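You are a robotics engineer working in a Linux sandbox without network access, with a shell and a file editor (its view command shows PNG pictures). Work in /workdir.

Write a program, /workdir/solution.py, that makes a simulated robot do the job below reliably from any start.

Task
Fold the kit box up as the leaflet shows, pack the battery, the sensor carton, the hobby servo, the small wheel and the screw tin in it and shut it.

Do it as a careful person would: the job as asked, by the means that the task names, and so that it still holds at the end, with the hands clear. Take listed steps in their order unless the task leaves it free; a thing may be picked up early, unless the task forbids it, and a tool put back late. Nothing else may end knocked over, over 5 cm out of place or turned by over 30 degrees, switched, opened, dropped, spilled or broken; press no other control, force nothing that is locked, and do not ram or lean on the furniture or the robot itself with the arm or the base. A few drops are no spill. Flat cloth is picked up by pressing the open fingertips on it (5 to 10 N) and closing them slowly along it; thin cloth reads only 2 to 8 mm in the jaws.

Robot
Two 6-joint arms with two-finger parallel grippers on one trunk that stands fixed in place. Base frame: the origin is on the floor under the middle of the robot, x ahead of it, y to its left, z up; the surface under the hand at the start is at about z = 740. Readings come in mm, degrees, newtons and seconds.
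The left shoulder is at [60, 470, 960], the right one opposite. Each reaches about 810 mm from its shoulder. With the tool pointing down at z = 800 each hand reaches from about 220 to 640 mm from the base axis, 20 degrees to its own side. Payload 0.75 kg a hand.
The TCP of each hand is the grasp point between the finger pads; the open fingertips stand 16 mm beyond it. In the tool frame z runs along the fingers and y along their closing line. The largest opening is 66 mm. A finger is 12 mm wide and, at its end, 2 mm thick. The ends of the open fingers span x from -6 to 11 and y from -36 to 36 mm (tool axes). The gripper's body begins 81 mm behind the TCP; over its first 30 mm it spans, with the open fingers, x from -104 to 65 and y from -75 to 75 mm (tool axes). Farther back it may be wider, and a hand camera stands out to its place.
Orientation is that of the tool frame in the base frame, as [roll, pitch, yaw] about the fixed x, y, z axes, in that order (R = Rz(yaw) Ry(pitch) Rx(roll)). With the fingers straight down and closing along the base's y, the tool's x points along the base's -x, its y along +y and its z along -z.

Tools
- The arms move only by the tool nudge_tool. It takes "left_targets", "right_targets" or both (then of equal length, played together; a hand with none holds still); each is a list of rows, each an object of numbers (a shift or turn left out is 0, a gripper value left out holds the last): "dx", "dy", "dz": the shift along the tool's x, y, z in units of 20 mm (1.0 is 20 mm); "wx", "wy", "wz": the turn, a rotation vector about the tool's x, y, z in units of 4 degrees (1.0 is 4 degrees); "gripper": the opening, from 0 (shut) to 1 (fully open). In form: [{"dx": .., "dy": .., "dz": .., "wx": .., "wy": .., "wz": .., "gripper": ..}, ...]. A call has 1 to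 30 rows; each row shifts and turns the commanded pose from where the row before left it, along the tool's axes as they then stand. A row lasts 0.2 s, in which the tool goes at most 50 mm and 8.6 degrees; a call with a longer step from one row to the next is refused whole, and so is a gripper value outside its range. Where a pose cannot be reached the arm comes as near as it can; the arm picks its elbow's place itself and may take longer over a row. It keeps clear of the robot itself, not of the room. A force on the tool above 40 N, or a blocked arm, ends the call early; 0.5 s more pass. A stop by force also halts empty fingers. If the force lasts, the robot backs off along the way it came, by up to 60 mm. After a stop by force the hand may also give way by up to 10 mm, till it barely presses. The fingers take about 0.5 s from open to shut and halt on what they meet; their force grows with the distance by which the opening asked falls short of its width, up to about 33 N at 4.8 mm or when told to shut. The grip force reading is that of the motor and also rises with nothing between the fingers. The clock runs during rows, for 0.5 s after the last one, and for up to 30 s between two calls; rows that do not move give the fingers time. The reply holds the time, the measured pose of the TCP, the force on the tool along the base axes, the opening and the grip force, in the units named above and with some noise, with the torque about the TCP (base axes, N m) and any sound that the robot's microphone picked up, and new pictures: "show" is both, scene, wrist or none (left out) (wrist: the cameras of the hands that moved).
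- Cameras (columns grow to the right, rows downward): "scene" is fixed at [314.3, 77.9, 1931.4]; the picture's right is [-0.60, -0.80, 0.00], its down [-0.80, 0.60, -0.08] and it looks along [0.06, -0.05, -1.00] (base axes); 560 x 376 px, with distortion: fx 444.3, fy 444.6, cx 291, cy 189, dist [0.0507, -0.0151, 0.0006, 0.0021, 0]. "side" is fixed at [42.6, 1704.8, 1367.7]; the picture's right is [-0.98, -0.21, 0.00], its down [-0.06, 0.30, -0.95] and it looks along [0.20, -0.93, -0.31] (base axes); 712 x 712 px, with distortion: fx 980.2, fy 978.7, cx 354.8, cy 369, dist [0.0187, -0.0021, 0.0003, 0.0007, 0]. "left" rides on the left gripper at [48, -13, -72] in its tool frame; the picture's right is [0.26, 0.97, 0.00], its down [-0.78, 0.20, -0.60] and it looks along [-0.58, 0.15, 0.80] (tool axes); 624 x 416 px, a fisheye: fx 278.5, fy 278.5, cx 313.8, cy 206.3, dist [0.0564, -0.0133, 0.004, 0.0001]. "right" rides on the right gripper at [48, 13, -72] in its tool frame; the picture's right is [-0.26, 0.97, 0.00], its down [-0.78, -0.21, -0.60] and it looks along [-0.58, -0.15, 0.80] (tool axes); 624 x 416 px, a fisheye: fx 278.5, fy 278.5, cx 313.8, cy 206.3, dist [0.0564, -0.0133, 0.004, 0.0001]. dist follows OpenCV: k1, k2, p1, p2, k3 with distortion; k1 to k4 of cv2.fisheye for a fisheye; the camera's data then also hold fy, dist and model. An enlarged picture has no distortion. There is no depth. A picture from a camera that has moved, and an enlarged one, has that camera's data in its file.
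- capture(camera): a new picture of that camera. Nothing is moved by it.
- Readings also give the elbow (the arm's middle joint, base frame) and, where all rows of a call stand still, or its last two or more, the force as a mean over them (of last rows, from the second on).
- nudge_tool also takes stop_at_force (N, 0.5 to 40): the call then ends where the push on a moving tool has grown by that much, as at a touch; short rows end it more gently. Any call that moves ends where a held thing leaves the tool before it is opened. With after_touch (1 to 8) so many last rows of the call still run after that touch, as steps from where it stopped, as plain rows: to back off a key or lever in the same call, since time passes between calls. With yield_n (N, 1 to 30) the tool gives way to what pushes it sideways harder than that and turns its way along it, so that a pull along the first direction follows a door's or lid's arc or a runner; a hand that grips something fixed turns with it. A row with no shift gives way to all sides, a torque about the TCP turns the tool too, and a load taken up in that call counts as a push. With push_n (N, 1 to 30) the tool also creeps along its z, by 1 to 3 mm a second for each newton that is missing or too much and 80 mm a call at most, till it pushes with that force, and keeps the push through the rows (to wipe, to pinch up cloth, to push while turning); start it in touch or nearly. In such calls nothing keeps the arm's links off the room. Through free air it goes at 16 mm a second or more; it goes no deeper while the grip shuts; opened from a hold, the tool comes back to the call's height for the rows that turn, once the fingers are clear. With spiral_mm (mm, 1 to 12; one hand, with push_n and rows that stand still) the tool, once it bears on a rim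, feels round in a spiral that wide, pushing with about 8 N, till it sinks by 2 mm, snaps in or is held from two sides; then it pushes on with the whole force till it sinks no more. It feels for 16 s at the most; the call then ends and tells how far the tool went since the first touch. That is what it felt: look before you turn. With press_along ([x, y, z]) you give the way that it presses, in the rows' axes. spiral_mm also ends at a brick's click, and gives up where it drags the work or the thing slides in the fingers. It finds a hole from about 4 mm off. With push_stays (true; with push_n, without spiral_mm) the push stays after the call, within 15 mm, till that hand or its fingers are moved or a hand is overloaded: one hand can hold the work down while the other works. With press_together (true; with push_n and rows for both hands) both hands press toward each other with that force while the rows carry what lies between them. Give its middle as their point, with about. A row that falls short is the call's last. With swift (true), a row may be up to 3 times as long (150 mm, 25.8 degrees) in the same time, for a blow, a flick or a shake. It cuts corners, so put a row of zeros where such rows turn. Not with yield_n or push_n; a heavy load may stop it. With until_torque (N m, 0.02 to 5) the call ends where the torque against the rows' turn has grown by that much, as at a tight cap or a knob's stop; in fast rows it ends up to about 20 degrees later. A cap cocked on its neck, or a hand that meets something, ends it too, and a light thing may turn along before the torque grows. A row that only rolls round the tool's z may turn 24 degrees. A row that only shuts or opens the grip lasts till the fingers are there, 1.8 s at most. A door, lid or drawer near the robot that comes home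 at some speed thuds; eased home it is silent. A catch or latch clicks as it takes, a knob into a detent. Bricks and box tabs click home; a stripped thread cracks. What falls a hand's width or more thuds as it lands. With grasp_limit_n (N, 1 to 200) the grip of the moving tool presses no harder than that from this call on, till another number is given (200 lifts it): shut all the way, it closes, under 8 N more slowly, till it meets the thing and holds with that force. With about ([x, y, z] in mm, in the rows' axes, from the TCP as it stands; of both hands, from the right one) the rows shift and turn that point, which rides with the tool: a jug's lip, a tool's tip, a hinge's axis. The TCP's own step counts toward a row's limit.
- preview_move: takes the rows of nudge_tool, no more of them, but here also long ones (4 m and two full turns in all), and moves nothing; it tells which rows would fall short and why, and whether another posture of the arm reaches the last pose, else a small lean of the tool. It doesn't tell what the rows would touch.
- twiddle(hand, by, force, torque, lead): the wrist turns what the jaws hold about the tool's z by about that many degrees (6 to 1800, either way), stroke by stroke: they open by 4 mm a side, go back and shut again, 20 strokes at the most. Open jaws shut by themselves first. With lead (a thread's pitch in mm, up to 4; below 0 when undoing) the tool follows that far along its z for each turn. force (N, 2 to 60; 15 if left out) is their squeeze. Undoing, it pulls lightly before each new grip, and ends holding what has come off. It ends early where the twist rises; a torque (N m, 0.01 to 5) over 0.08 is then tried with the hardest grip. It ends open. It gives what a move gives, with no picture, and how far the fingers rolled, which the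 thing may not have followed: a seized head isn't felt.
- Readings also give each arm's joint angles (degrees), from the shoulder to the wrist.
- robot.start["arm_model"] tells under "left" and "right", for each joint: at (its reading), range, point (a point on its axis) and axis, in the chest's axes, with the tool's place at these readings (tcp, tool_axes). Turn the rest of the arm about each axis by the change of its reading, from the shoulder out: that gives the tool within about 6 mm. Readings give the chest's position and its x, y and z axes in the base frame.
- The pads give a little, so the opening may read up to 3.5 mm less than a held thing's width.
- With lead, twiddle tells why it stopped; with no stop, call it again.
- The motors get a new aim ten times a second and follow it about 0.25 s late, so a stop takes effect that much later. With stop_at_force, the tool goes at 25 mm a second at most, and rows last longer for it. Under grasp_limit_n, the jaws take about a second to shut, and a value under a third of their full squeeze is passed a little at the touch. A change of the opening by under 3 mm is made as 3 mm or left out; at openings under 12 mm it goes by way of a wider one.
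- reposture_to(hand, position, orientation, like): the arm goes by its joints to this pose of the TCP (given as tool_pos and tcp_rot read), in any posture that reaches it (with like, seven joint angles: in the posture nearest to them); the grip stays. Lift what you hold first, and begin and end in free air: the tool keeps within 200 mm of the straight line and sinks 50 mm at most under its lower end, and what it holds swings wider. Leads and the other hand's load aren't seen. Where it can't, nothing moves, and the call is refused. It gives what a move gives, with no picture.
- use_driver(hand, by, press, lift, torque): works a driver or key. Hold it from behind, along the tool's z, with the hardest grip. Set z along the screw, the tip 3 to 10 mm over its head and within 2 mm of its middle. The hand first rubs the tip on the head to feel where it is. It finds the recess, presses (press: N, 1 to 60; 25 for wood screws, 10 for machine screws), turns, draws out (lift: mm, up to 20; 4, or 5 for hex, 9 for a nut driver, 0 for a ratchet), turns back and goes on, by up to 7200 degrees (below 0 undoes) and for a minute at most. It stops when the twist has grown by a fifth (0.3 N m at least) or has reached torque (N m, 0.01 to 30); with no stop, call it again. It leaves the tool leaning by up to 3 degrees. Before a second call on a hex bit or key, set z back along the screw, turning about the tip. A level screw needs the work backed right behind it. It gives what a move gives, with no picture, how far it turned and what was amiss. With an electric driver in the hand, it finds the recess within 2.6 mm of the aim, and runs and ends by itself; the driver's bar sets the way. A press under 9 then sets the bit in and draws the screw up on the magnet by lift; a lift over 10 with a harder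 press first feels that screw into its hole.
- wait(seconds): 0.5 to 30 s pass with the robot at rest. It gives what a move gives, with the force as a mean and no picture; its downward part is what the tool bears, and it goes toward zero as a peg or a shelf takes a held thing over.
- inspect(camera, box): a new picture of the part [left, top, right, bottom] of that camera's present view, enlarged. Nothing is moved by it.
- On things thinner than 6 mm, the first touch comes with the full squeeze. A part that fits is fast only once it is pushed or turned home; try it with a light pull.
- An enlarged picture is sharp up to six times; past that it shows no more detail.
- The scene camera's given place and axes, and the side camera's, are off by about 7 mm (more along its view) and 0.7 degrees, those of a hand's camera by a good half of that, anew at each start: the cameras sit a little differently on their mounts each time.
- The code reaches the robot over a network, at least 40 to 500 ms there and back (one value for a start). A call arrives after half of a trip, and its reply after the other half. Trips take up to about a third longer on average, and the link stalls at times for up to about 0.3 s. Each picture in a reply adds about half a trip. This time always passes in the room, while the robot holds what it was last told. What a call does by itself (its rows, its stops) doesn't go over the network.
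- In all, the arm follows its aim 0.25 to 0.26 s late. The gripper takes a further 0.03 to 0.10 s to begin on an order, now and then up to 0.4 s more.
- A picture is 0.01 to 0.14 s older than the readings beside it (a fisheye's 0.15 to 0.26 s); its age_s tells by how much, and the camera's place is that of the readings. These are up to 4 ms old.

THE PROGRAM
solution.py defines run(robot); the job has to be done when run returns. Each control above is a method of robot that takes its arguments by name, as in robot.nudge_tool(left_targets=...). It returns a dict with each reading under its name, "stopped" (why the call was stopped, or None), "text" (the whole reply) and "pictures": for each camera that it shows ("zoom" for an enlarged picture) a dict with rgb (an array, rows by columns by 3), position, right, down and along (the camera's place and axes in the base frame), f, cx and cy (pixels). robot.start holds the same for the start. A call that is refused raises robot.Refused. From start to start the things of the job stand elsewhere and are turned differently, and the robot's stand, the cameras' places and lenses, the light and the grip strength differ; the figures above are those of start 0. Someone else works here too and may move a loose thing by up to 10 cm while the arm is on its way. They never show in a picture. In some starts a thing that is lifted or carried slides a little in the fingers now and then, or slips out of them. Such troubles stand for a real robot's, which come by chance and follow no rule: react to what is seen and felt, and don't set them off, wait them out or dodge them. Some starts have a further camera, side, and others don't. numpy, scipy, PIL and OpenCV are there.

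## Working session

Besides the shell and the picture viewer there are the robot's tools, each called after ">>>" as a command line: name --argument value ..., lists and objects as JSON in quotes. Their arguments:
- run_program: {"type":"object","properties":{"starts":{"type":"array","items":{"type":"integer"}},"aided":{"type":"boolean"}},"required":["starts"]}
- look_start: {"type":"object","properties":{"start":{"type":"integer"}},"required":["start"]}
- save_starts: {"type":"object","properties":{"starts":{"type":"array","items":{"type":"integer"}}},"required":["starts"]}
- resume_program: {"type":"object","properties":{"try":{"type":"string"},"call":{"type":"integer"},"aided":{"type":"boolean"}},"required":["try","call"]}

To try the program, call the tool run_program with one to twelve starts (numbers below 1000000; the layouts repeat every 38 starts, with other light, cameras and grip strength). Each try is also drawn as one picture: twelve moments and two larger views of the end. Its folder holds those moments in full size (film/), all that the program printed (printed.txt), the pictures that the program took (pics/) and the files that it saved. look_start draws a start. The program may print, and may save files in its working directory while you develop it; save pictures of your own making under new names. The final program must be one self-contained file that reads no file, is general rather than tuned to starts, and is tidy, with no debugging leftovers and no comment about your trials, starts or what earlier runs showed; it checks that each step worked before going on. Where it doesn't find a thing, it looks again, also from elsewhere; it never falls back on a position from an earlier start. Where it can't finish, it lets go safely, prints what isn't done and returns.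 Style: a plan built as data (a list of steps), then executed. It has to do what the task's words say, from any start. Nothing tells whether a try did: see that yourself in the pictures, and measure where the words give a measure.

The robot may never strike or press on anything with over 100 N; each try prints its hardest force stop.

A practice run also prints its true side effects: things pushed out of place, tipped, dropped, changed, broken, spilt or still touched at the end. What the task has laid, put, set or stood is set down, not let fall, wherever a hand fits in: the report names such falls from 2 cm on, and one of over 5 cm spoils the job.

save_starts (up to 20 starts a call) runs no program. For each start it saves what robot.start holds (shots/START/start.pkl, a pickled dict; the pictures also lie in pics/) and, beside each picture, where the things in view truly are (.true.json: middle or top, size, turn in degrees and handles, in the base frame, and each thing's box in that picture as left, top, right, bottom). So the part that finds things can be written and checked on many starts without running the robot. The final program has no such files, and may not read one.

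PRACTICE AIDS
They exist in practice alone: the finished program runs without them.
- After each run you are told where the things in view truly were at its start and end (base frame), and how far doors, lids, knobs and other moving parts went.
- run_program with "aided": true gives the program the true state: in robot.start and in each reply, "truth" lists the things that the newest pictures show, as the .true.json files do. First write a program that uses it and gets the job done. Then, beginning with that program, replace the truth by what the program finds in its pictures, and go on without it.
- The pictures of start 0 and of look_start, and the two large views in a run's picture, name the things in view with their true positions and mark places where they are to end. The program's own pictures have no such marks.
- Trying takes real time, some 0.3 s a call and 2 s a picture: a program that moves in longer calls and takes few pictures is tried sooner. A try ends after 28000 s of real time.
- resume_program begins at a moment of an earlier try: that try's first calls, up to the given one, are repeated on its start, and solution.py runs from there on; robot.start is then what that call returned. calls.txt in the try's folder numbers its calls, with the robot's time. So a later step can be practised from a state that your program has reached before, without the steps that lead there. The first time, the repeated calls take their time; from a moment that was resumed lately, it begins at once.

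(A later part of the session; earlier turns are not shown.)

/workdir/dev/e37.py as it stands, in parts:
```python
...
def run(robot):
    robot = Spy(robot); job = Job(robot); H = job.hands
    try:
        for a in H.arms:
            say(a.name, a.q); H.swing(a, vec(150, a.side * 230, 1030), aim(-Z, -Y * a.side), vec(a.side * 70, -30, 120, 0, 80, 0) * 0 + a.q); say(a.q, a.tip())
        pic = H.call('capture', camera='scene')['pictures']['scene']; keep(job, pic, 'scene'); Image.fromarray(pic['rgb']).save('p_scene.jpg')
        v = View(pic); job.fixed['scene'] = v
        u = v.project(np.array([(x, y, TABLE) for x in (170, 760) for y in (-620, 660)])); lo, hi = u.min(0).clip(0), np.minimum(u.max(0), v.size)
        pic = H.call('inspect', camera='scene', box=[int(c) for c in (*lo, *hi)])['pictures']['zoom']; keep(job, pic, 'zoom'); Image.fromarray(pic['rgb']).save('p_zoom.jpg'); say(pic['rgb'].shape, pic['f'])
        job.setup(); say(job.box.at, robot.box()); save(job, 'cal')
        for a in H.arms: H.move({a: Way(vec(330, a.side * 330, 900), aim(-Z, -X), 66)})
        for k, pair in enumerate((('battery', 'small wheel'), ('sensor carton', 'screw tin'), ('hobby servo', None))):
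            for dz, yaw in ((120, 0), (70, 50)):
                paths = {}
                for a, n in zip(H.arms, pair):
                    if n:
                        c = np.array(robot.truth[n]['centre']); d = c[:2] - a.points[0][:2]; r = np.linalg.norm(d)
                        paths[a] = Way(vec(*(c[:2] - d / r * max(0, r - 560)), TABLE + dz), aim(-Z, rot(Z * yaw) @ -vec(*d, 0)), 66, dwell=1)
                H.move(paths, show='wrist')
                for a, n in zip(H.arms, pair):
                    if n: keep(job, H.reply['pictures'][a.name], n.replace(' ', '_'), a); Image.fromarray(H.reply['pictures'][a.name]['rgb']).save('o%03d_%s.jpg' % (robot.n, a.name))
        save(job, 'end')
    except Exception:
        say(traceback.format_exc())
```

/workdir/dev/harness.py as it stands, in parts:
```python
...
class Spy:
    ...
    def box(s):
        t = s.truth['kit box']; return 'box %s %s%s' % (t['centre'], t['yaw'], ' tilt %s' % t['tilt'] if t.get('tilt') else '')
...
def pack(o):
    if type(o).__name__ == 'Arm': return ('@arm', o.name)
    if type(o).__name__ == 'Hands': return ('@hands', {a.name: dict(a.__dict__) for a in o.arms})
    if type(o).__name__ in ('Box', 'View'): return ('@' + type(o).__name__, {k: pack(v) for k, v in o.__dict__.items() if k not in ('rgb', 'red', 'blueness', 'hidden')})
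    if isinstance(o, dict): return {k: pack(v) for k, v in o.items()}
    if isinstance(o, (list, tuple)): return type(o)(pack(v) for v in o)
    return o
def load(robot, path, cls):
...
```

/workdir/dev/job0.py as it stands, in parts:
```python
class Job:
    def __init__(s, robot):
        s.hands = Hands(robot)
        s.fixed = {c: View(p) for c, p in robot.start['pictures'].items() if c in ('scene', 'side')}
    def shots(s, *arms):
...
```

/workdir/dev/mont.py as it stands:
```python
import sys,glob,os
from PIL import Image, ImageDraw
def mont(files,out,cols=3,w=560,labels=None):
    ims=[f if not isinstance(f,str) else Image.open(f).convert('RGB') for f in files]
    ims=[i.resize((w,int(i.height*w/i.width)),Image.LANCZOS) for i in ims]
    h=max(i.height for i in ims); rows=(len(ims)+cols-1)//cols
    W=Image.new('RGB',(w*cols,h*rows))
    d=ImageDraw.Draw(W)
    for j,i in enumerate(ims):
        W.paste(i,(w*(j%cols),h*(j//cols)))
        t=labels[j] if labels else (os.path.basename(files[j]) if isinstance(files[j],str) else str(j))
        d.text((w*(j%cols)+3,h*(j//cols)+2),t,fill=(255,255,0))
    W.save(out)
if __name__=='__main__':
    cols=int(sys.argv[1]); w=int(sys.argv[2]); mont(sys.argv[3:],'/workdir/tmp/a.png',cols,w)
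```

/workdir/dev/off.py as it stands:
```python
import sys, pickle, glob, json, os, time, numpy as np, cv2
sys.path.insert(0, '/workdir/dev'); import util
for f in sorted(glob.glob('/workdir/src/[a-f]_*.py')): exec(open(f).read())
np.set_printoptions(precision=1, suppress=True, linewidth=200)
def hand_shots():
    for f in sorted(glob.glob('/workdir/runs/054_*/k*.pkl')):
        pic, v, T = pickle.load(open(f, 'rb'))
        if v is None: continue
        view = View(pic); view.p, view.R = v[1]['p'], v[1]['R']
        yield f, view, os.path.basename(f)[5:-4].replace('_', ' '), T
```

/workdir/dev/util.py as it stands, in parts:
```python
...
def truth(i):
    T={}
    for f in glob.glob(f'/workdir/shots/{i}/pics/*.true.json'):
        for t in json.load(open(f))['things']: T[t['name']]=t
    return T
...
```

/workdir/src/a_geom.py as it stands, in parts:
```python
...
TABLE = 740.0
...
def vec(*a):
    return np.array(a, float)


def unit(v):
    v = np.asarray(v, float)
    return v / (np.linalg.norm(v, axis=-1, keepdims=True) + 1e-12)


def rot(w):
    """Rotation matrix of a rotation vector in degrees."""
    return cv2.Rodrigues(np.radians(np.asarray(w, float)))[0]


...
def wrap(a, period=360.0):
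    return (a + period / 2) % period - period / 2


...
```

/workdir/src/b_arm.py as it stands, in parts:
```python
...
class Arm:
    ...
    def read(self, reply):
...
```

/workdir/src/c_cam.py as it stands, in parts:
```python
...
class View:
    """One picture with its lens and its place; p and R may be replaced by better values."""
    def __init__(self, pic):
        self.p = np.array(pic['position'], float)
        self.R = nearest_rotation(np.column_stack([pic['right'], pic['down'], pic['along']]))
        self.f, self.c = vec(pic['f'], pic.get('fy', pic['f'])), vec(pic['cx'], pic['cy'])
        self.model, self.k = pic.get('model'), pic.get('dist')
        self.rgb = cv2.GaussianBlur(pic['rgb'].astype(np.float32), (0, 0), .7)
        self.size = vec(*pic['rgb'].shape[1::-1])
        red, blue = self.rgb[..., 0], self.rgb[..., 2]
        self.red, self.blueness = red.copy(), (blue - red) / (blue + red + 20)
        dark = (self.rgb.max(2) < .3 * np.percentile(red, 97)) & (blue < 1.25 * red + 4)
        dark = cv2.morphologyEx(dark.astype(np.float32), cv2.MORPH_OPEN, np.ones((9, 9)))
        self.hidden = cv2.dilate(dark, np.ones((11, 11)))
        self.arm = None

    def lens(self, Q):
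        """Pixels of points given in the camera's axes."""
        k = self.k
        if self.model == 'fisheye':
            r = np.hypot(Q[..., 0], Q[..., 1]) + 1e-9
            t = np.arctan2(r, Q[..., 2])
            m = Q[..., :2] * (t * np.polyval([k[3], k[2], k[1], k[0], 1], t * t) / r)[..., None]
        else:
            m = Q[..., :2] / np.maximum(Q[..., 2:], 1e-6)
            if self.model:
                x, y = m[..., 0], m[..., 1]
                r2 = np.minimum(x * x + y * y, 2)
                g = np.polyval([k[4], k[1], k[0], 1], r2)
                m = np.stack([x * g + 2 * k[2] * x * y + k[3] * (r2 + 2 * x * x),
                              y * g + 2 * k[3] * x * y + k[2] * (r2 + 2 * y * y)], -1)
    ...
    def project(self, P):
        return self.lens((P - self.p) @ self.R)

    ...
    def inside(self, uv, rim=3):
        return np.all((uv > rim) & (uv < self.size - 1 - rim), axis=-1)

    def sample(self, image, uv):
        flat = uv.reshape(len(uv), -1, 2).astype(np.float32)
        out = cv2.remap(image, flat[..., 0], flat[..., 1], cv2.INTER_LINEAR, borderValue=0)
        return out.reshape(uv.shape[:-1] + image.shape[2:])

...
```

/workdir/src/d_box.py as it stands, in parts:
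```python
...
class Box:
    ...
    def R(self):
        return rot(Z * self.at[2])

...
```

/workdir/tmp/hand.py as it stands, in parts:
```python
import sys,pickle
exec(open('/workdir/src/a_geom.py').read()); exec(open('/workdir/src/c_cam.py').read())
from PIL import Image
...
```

View /workdir/tmp/a.png

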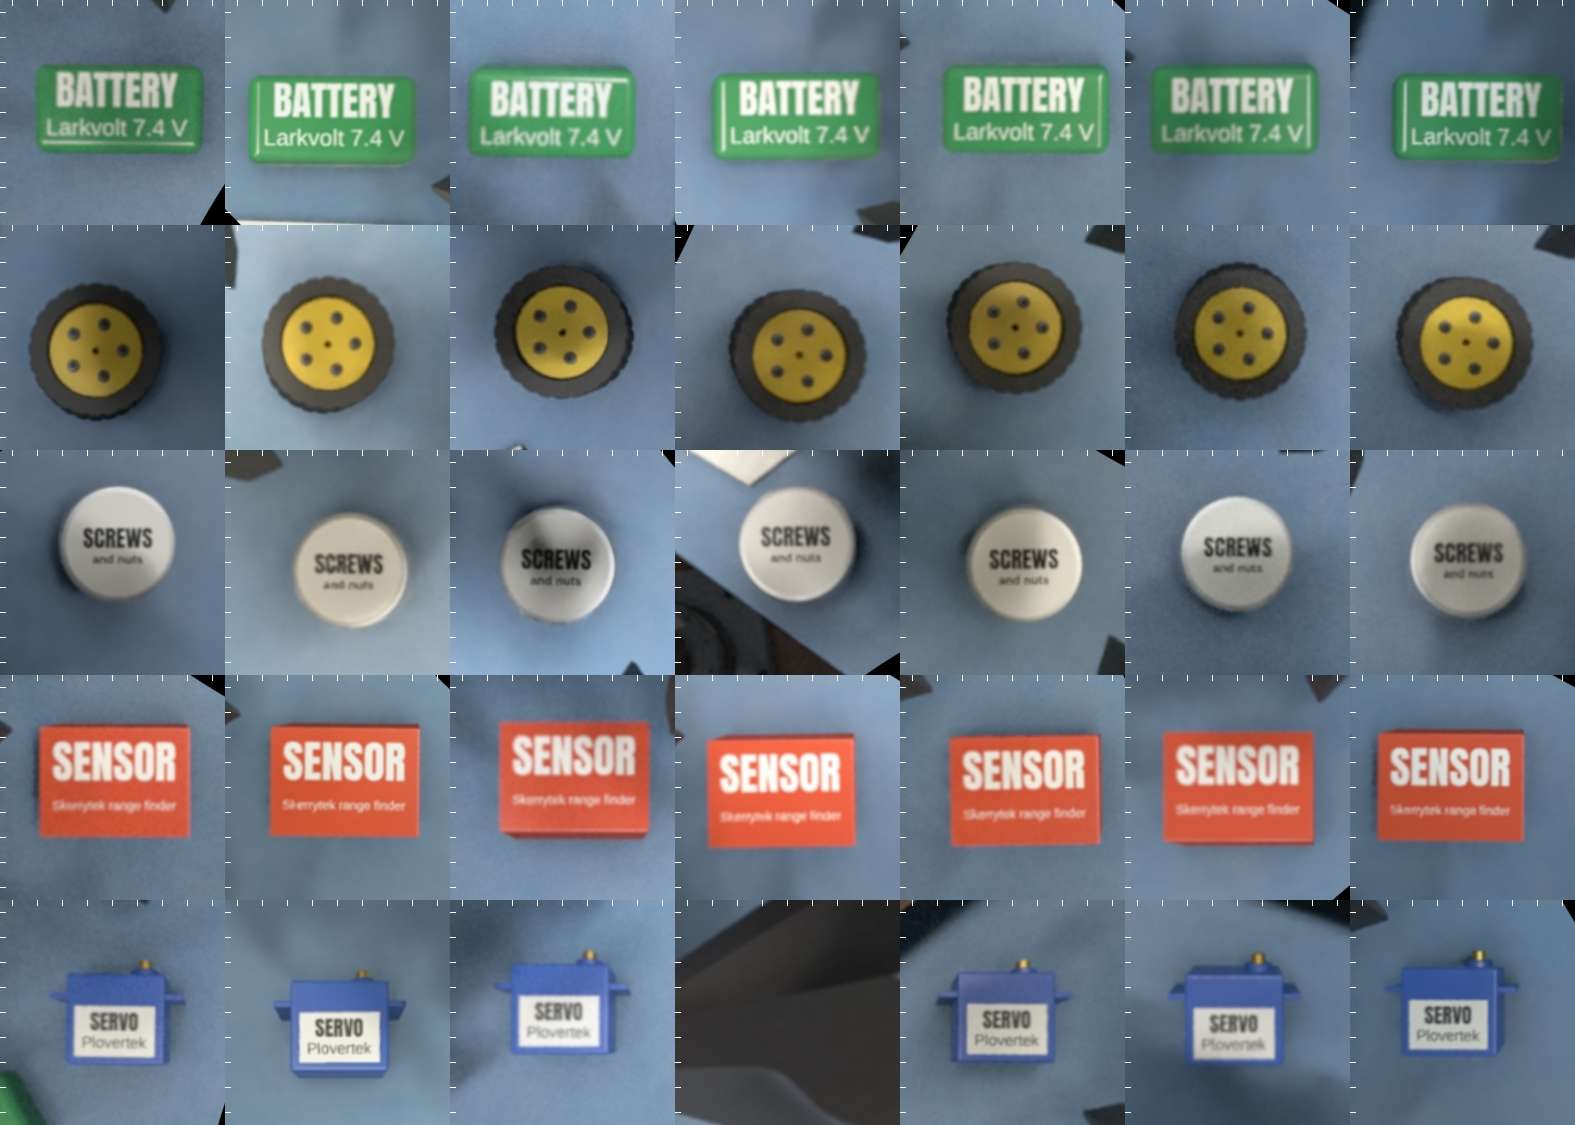

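```bash
cd /workdir && python3 - <<'EOF'
exec(open('/workdir/dev/off.py').read())
np.set_printoptions(precision=2)
def views():
    for f,v,n,T in hand_shots(): yield v,[n],T,.8
    for s in range(38):
        st=pickle.load(open(f'shots/{s}/start.pkl','rb')); T={t['name']:t for t in json.load(open(f'shots/{s}/pics/000_scene.true.json'))['things']}
        yield View(st['pictures']['scene']),[n for n in ('battery','sensor carton','hobby servo','small wheel','screw tin') if n in T],T,2
im=np.zeros((900,1500,3),'u1')
for v,ns,T,cell in views():
    for n in ns:
        c=np.array(T[n]['centre']); s=np.arange(-70,70,cell*2); g=np.stack(np.broadcast_arrays(s[None],-s[:,None],0*s[None]),-1)+vec(c[0],c[1],755)
        rgb=v.sample(v.rgb,v.project(g)).reshape(-1,3); rgb=rgb[rgb.max(1)>8]
        L=np.log(rgb+6); ab=np.c_[L[:,0]-L[:,1],L[:,2]-L[:,1]]
        blue=(ab[:,1]-ab[:,0]>.25)
        if blue.mean()<.3: continue
        t=np.median(ab[blue],0); l0=np.median(L[blue,1]); ab-=t
        col=(255*(rgb/255)**.7).astype('u1')
        i=(450-ab[:,1]*330).astype(int).clip(0,899); j=(250+ab[:,0]*250).astype(int).clip(0,799); im[i,j]=col
        i=(450-(L[:,1]-l0)*250).astype(int).clip(0,899); j=(1100+(ab[:,0]-ab[:,1])*250).astype(int).clip(800,1499); im[i,j]=col
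for k in np.arange(-1,2.1,.5):
    cv2.putText(im,'%.1f'%k,(int(250+k*250),890),0,.4,(255,255,0)); cv2.putText(im,'%.1f'%k,(0,int(450-k*330)),0,.4,(255,255,0)); cv2.putText(im,'%.1f'%k,(int(1100+k*250),890),0,.4,(255,255,0));cv2.putText(im,'%.1f'%k,(800,int(450-k*250)),0,.4,(255,255,0))
cv2.imwrite('tmp/a.png',im[...,::-1])
EOF
```

```text
(no output)
```

View /workdir/tmp/a.png

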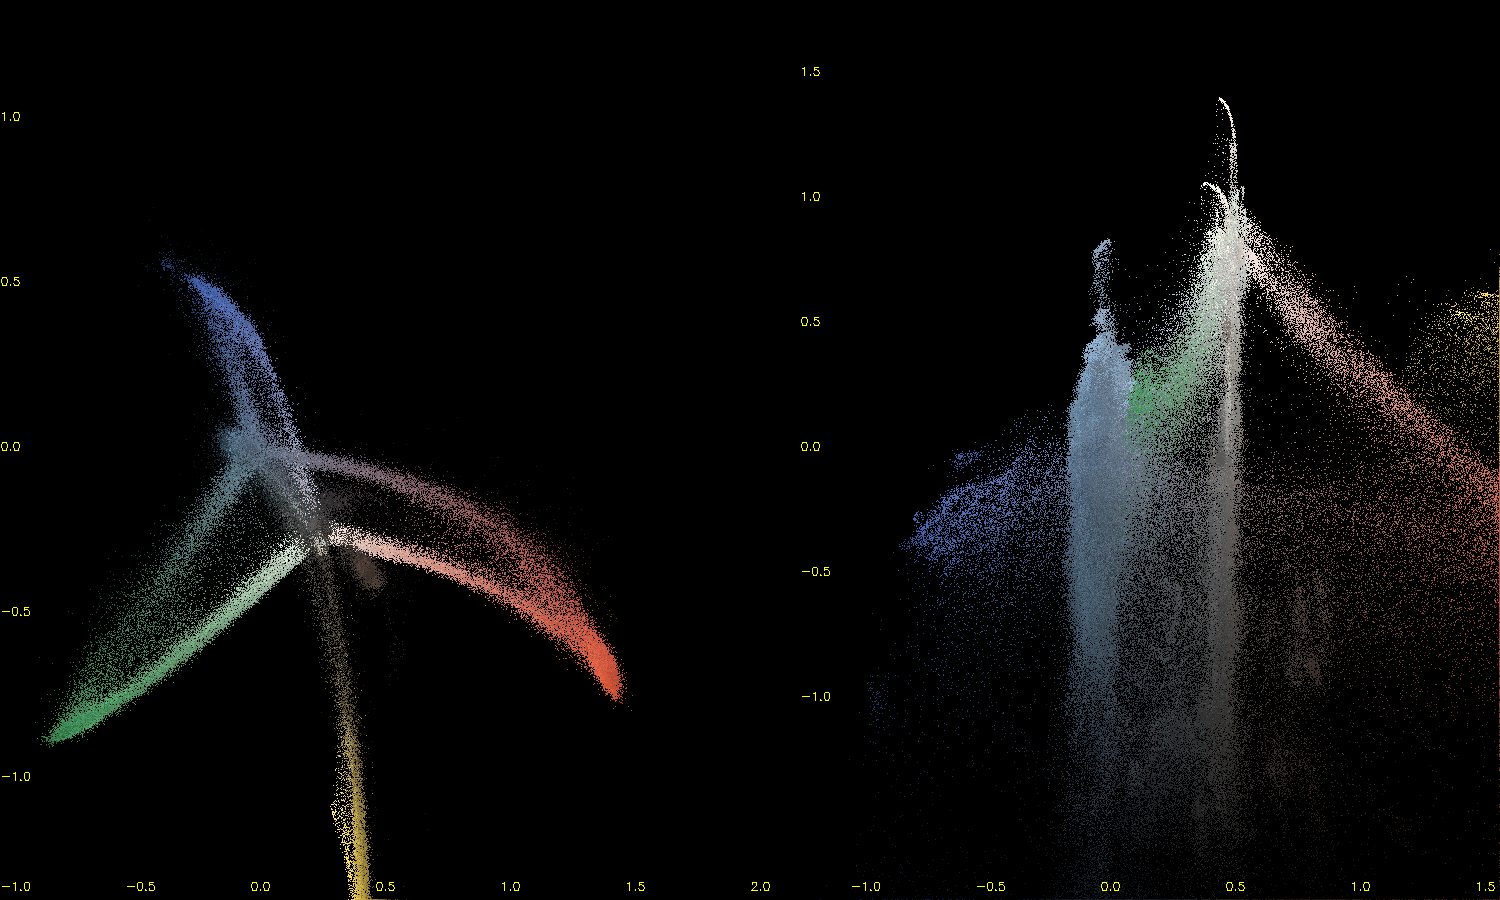

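```bash
cd /workdir && cat > src/f_items.py <<'EOF'


# ---------------------------------------------------------------- the things to pack

# log(red / green) and log(blue / green), less those of the table
HUES = {'table': (0, 0), 'grey': (.23, -.27), 'green': (-.5, -.68), 'red': (1.05, -.5), 'yellow': (.36, -1.05),
        'blue': (-.08, .33)}


class Plan:
    """A picture laid flat on a level, as maps of how much each cell has of each colour."""

    def __init__(self, view, low, high, cell, height):
        self.low, self.cell = vec(*low), cell
        xs, ys = (np.arange(a, b, cell) for a, b in zip(low, high))
        self.grid = np.stack(np.broadcast_arrays(xs[:, None], ys[None], TABLE + height), -1)
        uv = view.project(self.grid)
        seen = view.inside(uv) & (unit(self.grid - view.p) @ view.R[:, 2] > .3)
        log = np.log(view.sample(view.rgb, uv) + 6)
        hue = log[..., ::2] - log[..., 1:2] - view.table_hue
        near = np.exp(-np.linalg.norm(hue[..., None, :] - np.array(list(HUES.values())), axis=-1) / .06)
        self.maps = dict(zip(HUES, np.moveaxis(near / near.sum(-1, keepdims=True) * seen[..., None], -1, 0)))
        table, size = self.maps['table'], (int(160 / cell),) * 2
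        level = (cv2.blur(log[..., 1] * table, size) + .01 * view.table_level) / (cv2.blur(table, size) + .01)
        bright = np.clip((log[..., 1] - level + .5) / .4, 0, 1)
        self.maps['white'], self.maps['black'] = self.maps['grey'] * bright, self.maps['grey'] * (1 - bright)
        self.maps['table'] = table * np.clip((log[..., 1] - level + 1.5) / .4, 0, 1)

    def of(self, colours):
        return sum(self.maps[c] for c in colours.split()).astype(np.float32)


class Item:
    """A thing to pack. The fingers close along its y; marks: colours and half sizes of what shows from above."""

    def __init__(self, name, width, radius, marks, slot, period=180, grasp=0.):
        self.name, self.width, self.radius, self.marks, self.slot = name, width, radius, marks, slot
        self.period, self.grasp = period, grasp
        self.at, self.packed = None, False

    def stencils(self, yaw, cell):
        """For each mark, the weight of each cell around the thing's middle."""
        s = np.arange(-int((self.radius + 8) / cell), int((self.radius + 8) / cell) + 1) * cell
        x, y = np.moveaxis(np.stack(np.meshgrid(s, s, indexing='ij'), -1) @ rot(Z * yaw)[:2, :2], -1, 0)
        taken = np.zeros(x.shape)
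        for colours, shapes in self.marks:
            depth = np.max([r[0] - np.hypot(x, y) if len(r) == 1 else np.minimum(r[1] - np.abs(x - r[0]), r[2] - np.abs(y))
                            for r in shapes], 0)
            part = np.clip(depth / cell + .5, 0, 1) * (1 - taken)
            taken += part
            yield colours, (part / part.sum()).astype(np.float32)

    def match(self, plan, yaws):
        """The best place and turn of the thing in a plan, and how well it fits there (0 to 1)."""
        best = (-1,)
        for yaw in yaws if self.period else [0.]:
            fits = [cv2.filter2D(plan.of(colours), -1, stencil, borderType=cv2.BORDER_CONSTANT)
                    for colours, stencil in self.stencils(yaw, plan.cell)]
            score = np.prod(np.maximum(fits, 1e-4), 0) ** (1 / len(fits))
            i = np.unravel_index(score.argmax(), score.shape)
            best = max(best, (score[i], *plan.grid[i][:2], yaw))
        return vec(*best[1:]), best[0]

    def find(self, view, low, high):
        """Looks for the thing between two corners, first coarsely."""
        at, _ = self.match(Plan(view, low, high, 3., 16), np.arange(0, self.period, 20.))
        plan = Plan(view, at[:2] - 60, at[:2] + 60, 1., 16)
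        at, _ = self.match(plan, np.arange(0, self.period, 8.))
        return self.match(plan, at[2] + np.arange(-6, 7, 1.5))


def make_items():
    """Slots: across the box, toward the robot's left, and whether the fingers close across the box."""
    ground = 'table white'
    return [Item('battery', 35, 40, [('green white', [(0, 28, 12)]), ('green', [(0, 33.5, 17.5)]),
                                     (ground, [(0, 39, 23)])], (20, 0, False)),
            Item('sensor carton', 44, 38, [('red white', [(0, 26, 16)]), ('red', [(0, 30.5, 22.5)]),
                                           (ground, [(0, 36, 28)])], (-37, 44, True)),
            Item('hobby servo', 40, 33, [('blue white', [(-8, 11, 16)]), ('blue', [(-4, 18.5, 20.5), (6, 2, 27)]),
                                         (ground, [(-4, 24, 27)])], (38, 52, True), 360, -8),
            Item('small wheel', 54, 28, [('yellow', [(18.5,)]), ('black', [(27,)]), (ground, [(33,)])],
                 (-33, -50, True), 0),
            Item('screw tin', 47, 25, [('grey', [(15,)]), ('white', [(23.5,)]), ('table', [(30,)])],
                 (37, -52, True), 0)]
EOF
python3 - <<'EOF'
import re
p='/workdir/src/c_cam.py'; s=open(p).read()
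s=s.replace("""        self.arm = None

    def lens""","""        self.arm = None
        self.table_hue, self.table_level = self.table_colour()

    def table_colour(self):
        \"\"\"Hue and brightness of the blue table, as logarithms.\"\"\"
        xs, ys = np.meshgrid(np.arange(250, 700, 12.), np.arange(-560, 560, 12.))
        P = np.c_[xs.ravel(), ys.ravel(), np.full(xs.size, TABLE)]
        uv = self.project(P)
        log = np.log(self.sample(self.rgb, uv)[self.inside(uv) & (unit(P - self.p) @ self.R[:, 2] > .3)] + 6)
        if len(log) < 20:
            return vec(-.23, .27), 4.
        blue = log[:, 2] - log[:, 0]
        log = log[blue >= np.percentile(blue, 92) - .2]
        return np.median(log[:, ::2] - log[:, 1:2], 0), np.median(log[:, 1])

    def lens""")
open(p,'w').write(s)
EOF
cat > tmp/t_items.py <<'EOF'
exec(open('/workdir/dev/off.py').read())
items=make_items(); t0=time.time()
def err(it,at,T):
    t=T[it.name]; yaw=t['yaw']+(90 if 'servo' in it.name else 0)
    return np.hypot(*(at[:2]-t['centre'][:2])), (wrap(at[2]-yaw,it.period) if it.period else 0)
res={}
for f,v,n,T in hand_shots():
    it=[i for i in items if i.name==n][0]; c=np.array(T[n]['centre'])[:2]
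    at,sc=it.find(v,c-130,c+130); res.setdefault(n,[]).append((*err(it,at,T),sc*100))
for n,r in res.items(): print(n); print(np.array(r).T.round(0).astype(int))
print(time.time()-t0)
res={}
for f in sorted(glob.glob('/workdir/runs/054_*/k*scene.pkl')):
    pic,_,T=pickle.load(open(f,'rb')); v=View(pic)
    for it in items:
        at,sc=it.find(v,(150,-680),(800,720)); res.setdefault(it.name,[]).append((*err(it,at,T),sc*100))
for s in range(38):
    st=pickle.load(open(f'/workdir/shots/{s}/start.pkl','rb')); T=util.truth(s); v=View(st['pictures']['scene'])
    for it in items:
        at,sc=it.find(v,(150,-680),(800,720)); res[it.name].append((*err(it,at,T),sc*100))
for n,r in res.items():
    r=np.array(r); ok=r[:,0]<45; print(n,'right',np.sort(r[ok,2]).round().astype(int),'wrong',np.sort(r[~ok,2]).round().astype(int),'yaw',np.sort(np.abs(r[ok,1]))[-6:])
print(time.time()-t0)
EOF
python3 tmp/t_items.py
```

```text
battery
[[ 3  3  2  2  5  4  5  4  5  4  2  2  7  7  7  7]
 [ 0  0 -1 -1  0  0  0  0  0  0  0  0  0  0  0  2]
 [86 88 90 90 91 89 91 90 90 93 89 90 91 90 91 90]]
small wheel
[[ 8  8  3  4  2  3 10  9  4  4  3  1  4  4 10 12]
 [ 0  0  0  0  0  0  0  0  0  0  0  0  0  0  0  0]
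 [90 90 90 91 91 90 90 90 90 90 90 90 90 91 89 88]]
screw tin
[[ 7  7  4  5  2  4  8  9  4  4  3  4  4  4 11 12]
 [ 0  0  0  0  0  0  0  0  0  0  0  0  0  0  0  0]
 [95 95 95 96 95 95 95 95 96 96 96 97 95 96 95 96]]
sensor carton
[[ 3  2  2  2  7  7  5  4  4  4  1  2  7  6  7  7]
 [-1  0  0  0  0  0  1  1  1  1  0  0  0  0  0  2]
 [93 94 94 94 93 91 94 95 94 95 92 93 94 95 96 95]]
hobby servo
[[  2   1   3   1   6   6  13 106   4   3   1   1   6   7   7   9]
 [ -2  -1  -1   0   0   0   2 100   0   0  -1  -1   0   0   0   0]
 [ 89  89  90  88  89  89  85  17  90  90  88  86  90  90  89  90]]
13.02076768875122
battery right [33 47 49 50 57 58 61 63 66 74 75 76 79 80 80 81 81 81 81 81 82 82 82 82 82 83 83 83 83 83 84 84 84 84 84 84 85 85 86 87] wrong [ 5  5  5  5 18 38] yaw [ 3.   3.   4.5  8.   8.5 84. ]
sensor carton right [51 56 61 62 69 70 72 73 73 73 76 76 76 77 77 77 77 77 78 78 78 78 78 78 78 78 78 78 79 79 80 80 80 80 80 81 81 81 82 82 82 83 83 85 86] wrong [23] yaw [ 7.5 76.  87.  87.5 88.  88.5]
hobby servo right [24 35 42 44 50 55 56 56 57 64 65 66 67 68 69 69 70 70 70 71 72 72 73 73 73 73 73 73 75 75 75 75 76 77 77 78 78 78 79 79 79 79 80 80 81] wrong [21] yaw [ 93.   94.   95.  102.  168.5 175. ]
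small wheel right [54 57 59 67 68 70 70 70 71 71 72 72 73 73 74 75 76 76 76 76 76 76 76 76 77 77 78 78 78 79 79 79 79 80 80 80 80 80 81 81 82] wrong [35 39 41 41 41] yaw [0. 0. 0. 0. 0. 0.]
screw tin right [82 82 83 83 83 83 83 85 86 86 87 87 87 87 87 87 88 88 88 88 89 89 89 89 89 89 89 90 90 90 90 91 91 91 91 91 91 91 92 92 92 92] wrong [73 73 73 73] yaw [0. 0. 0. 0. 0. 0.]
83.4920027256012
```

```bash
cd /workdir && ls && wc -l src/* dev/*.py && cat dev/build.sh dev/show.sh
```

```text
__pycache__
dev
pics
runs
shots
solution.py
src
start0
tmp
    54 src/a_geom.py
   225 src/b_arm.py
   166 src/c_cam.py
   192 src/d_box.py
   105 src/e_track.py
    84 src/f_items.py
    21 dev/e1.py
    14 dev/e10.py
    14 dev/e11.py
    19 dev/e12.py
    13 dev/e13.py
    18 dev/e14.py
    18 dev/e15.py
    15 dev/e16.py
    16 dev/e17.py
     9 dev/e18.py
    15 dev/e19.py
    13 dev/e2.py
    13 dev/e20.py
    16 dev/e21.py
    23 dev/e22.py
    21 dev/e23.py
    11 dev/e24.py
    28 dev/e25.py
    24 dev/e26.py
    11 dev/e27.py
    20 dev/e28.py
    18 dev/e29.py
    18 dev/e3.py
    11 dev/e30.py
     9 dev/e31.py
    17 dev/e32.py
    17 dev/e33.py
    16 dev/e34.py
    17 dev/e35.py
    15 dev/e36.py
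    28 dev/e37.py
    50 dev/e4.py
    18 dev/e5.py
    20 dev/e6.py
    19 dev/e7.py
    22 dev/e8.py
    25 dev/e9.py
    51 dev/fold1.py
   114 dev/fold2.py
    36 dev/fold3.py
    59 dev/fold4.py
    10 dev/fold5.py
    93 dev/harness.py
    29 dev/job0.py
    57 dev/lib0.py
    15 dev/mont.py
    10 dev/off.py
    14 dev/util.py
    68 dev/vis0.py
  2054 total
#!/bin/bash
# usage: build.sh extra-files...
cd /workdir; cat src/[a-e]_*.py dev/harness.py "$@" > solution.py; python3 -m py_compile solution.py
#!/bin/bash
# show.sh [cols] [width] : last run's log and pictures
cd /workdir; d=$(ls -d runs/* | sort | tail -1); echo $d; sed "s/front_wall=9[01] //; s/inner_wall=9[45] //; s/[LR]side=89 //g; s/wall_top=84//; s/[LR]front_ear=90 //g; s/[LR]back_ear=8[89] //g" $d/out.txt | cut -c1-${3:-170}; tail -4 $d/printed.txt | cut -c1-200; python3 dev/mont.py ${4:-3} ${5:-560} $(ls $d/o[0-9]*.jpg 2>/dev/null| head -24) 2>/dev/null && cp tmp/a.png tmp/b.png; python3 dev/mont.py ${1:-4} ${2:-400} $(ls $d/p[0-9]*.jpg 2>/dev/null | head -24) 2>/dev/null
```

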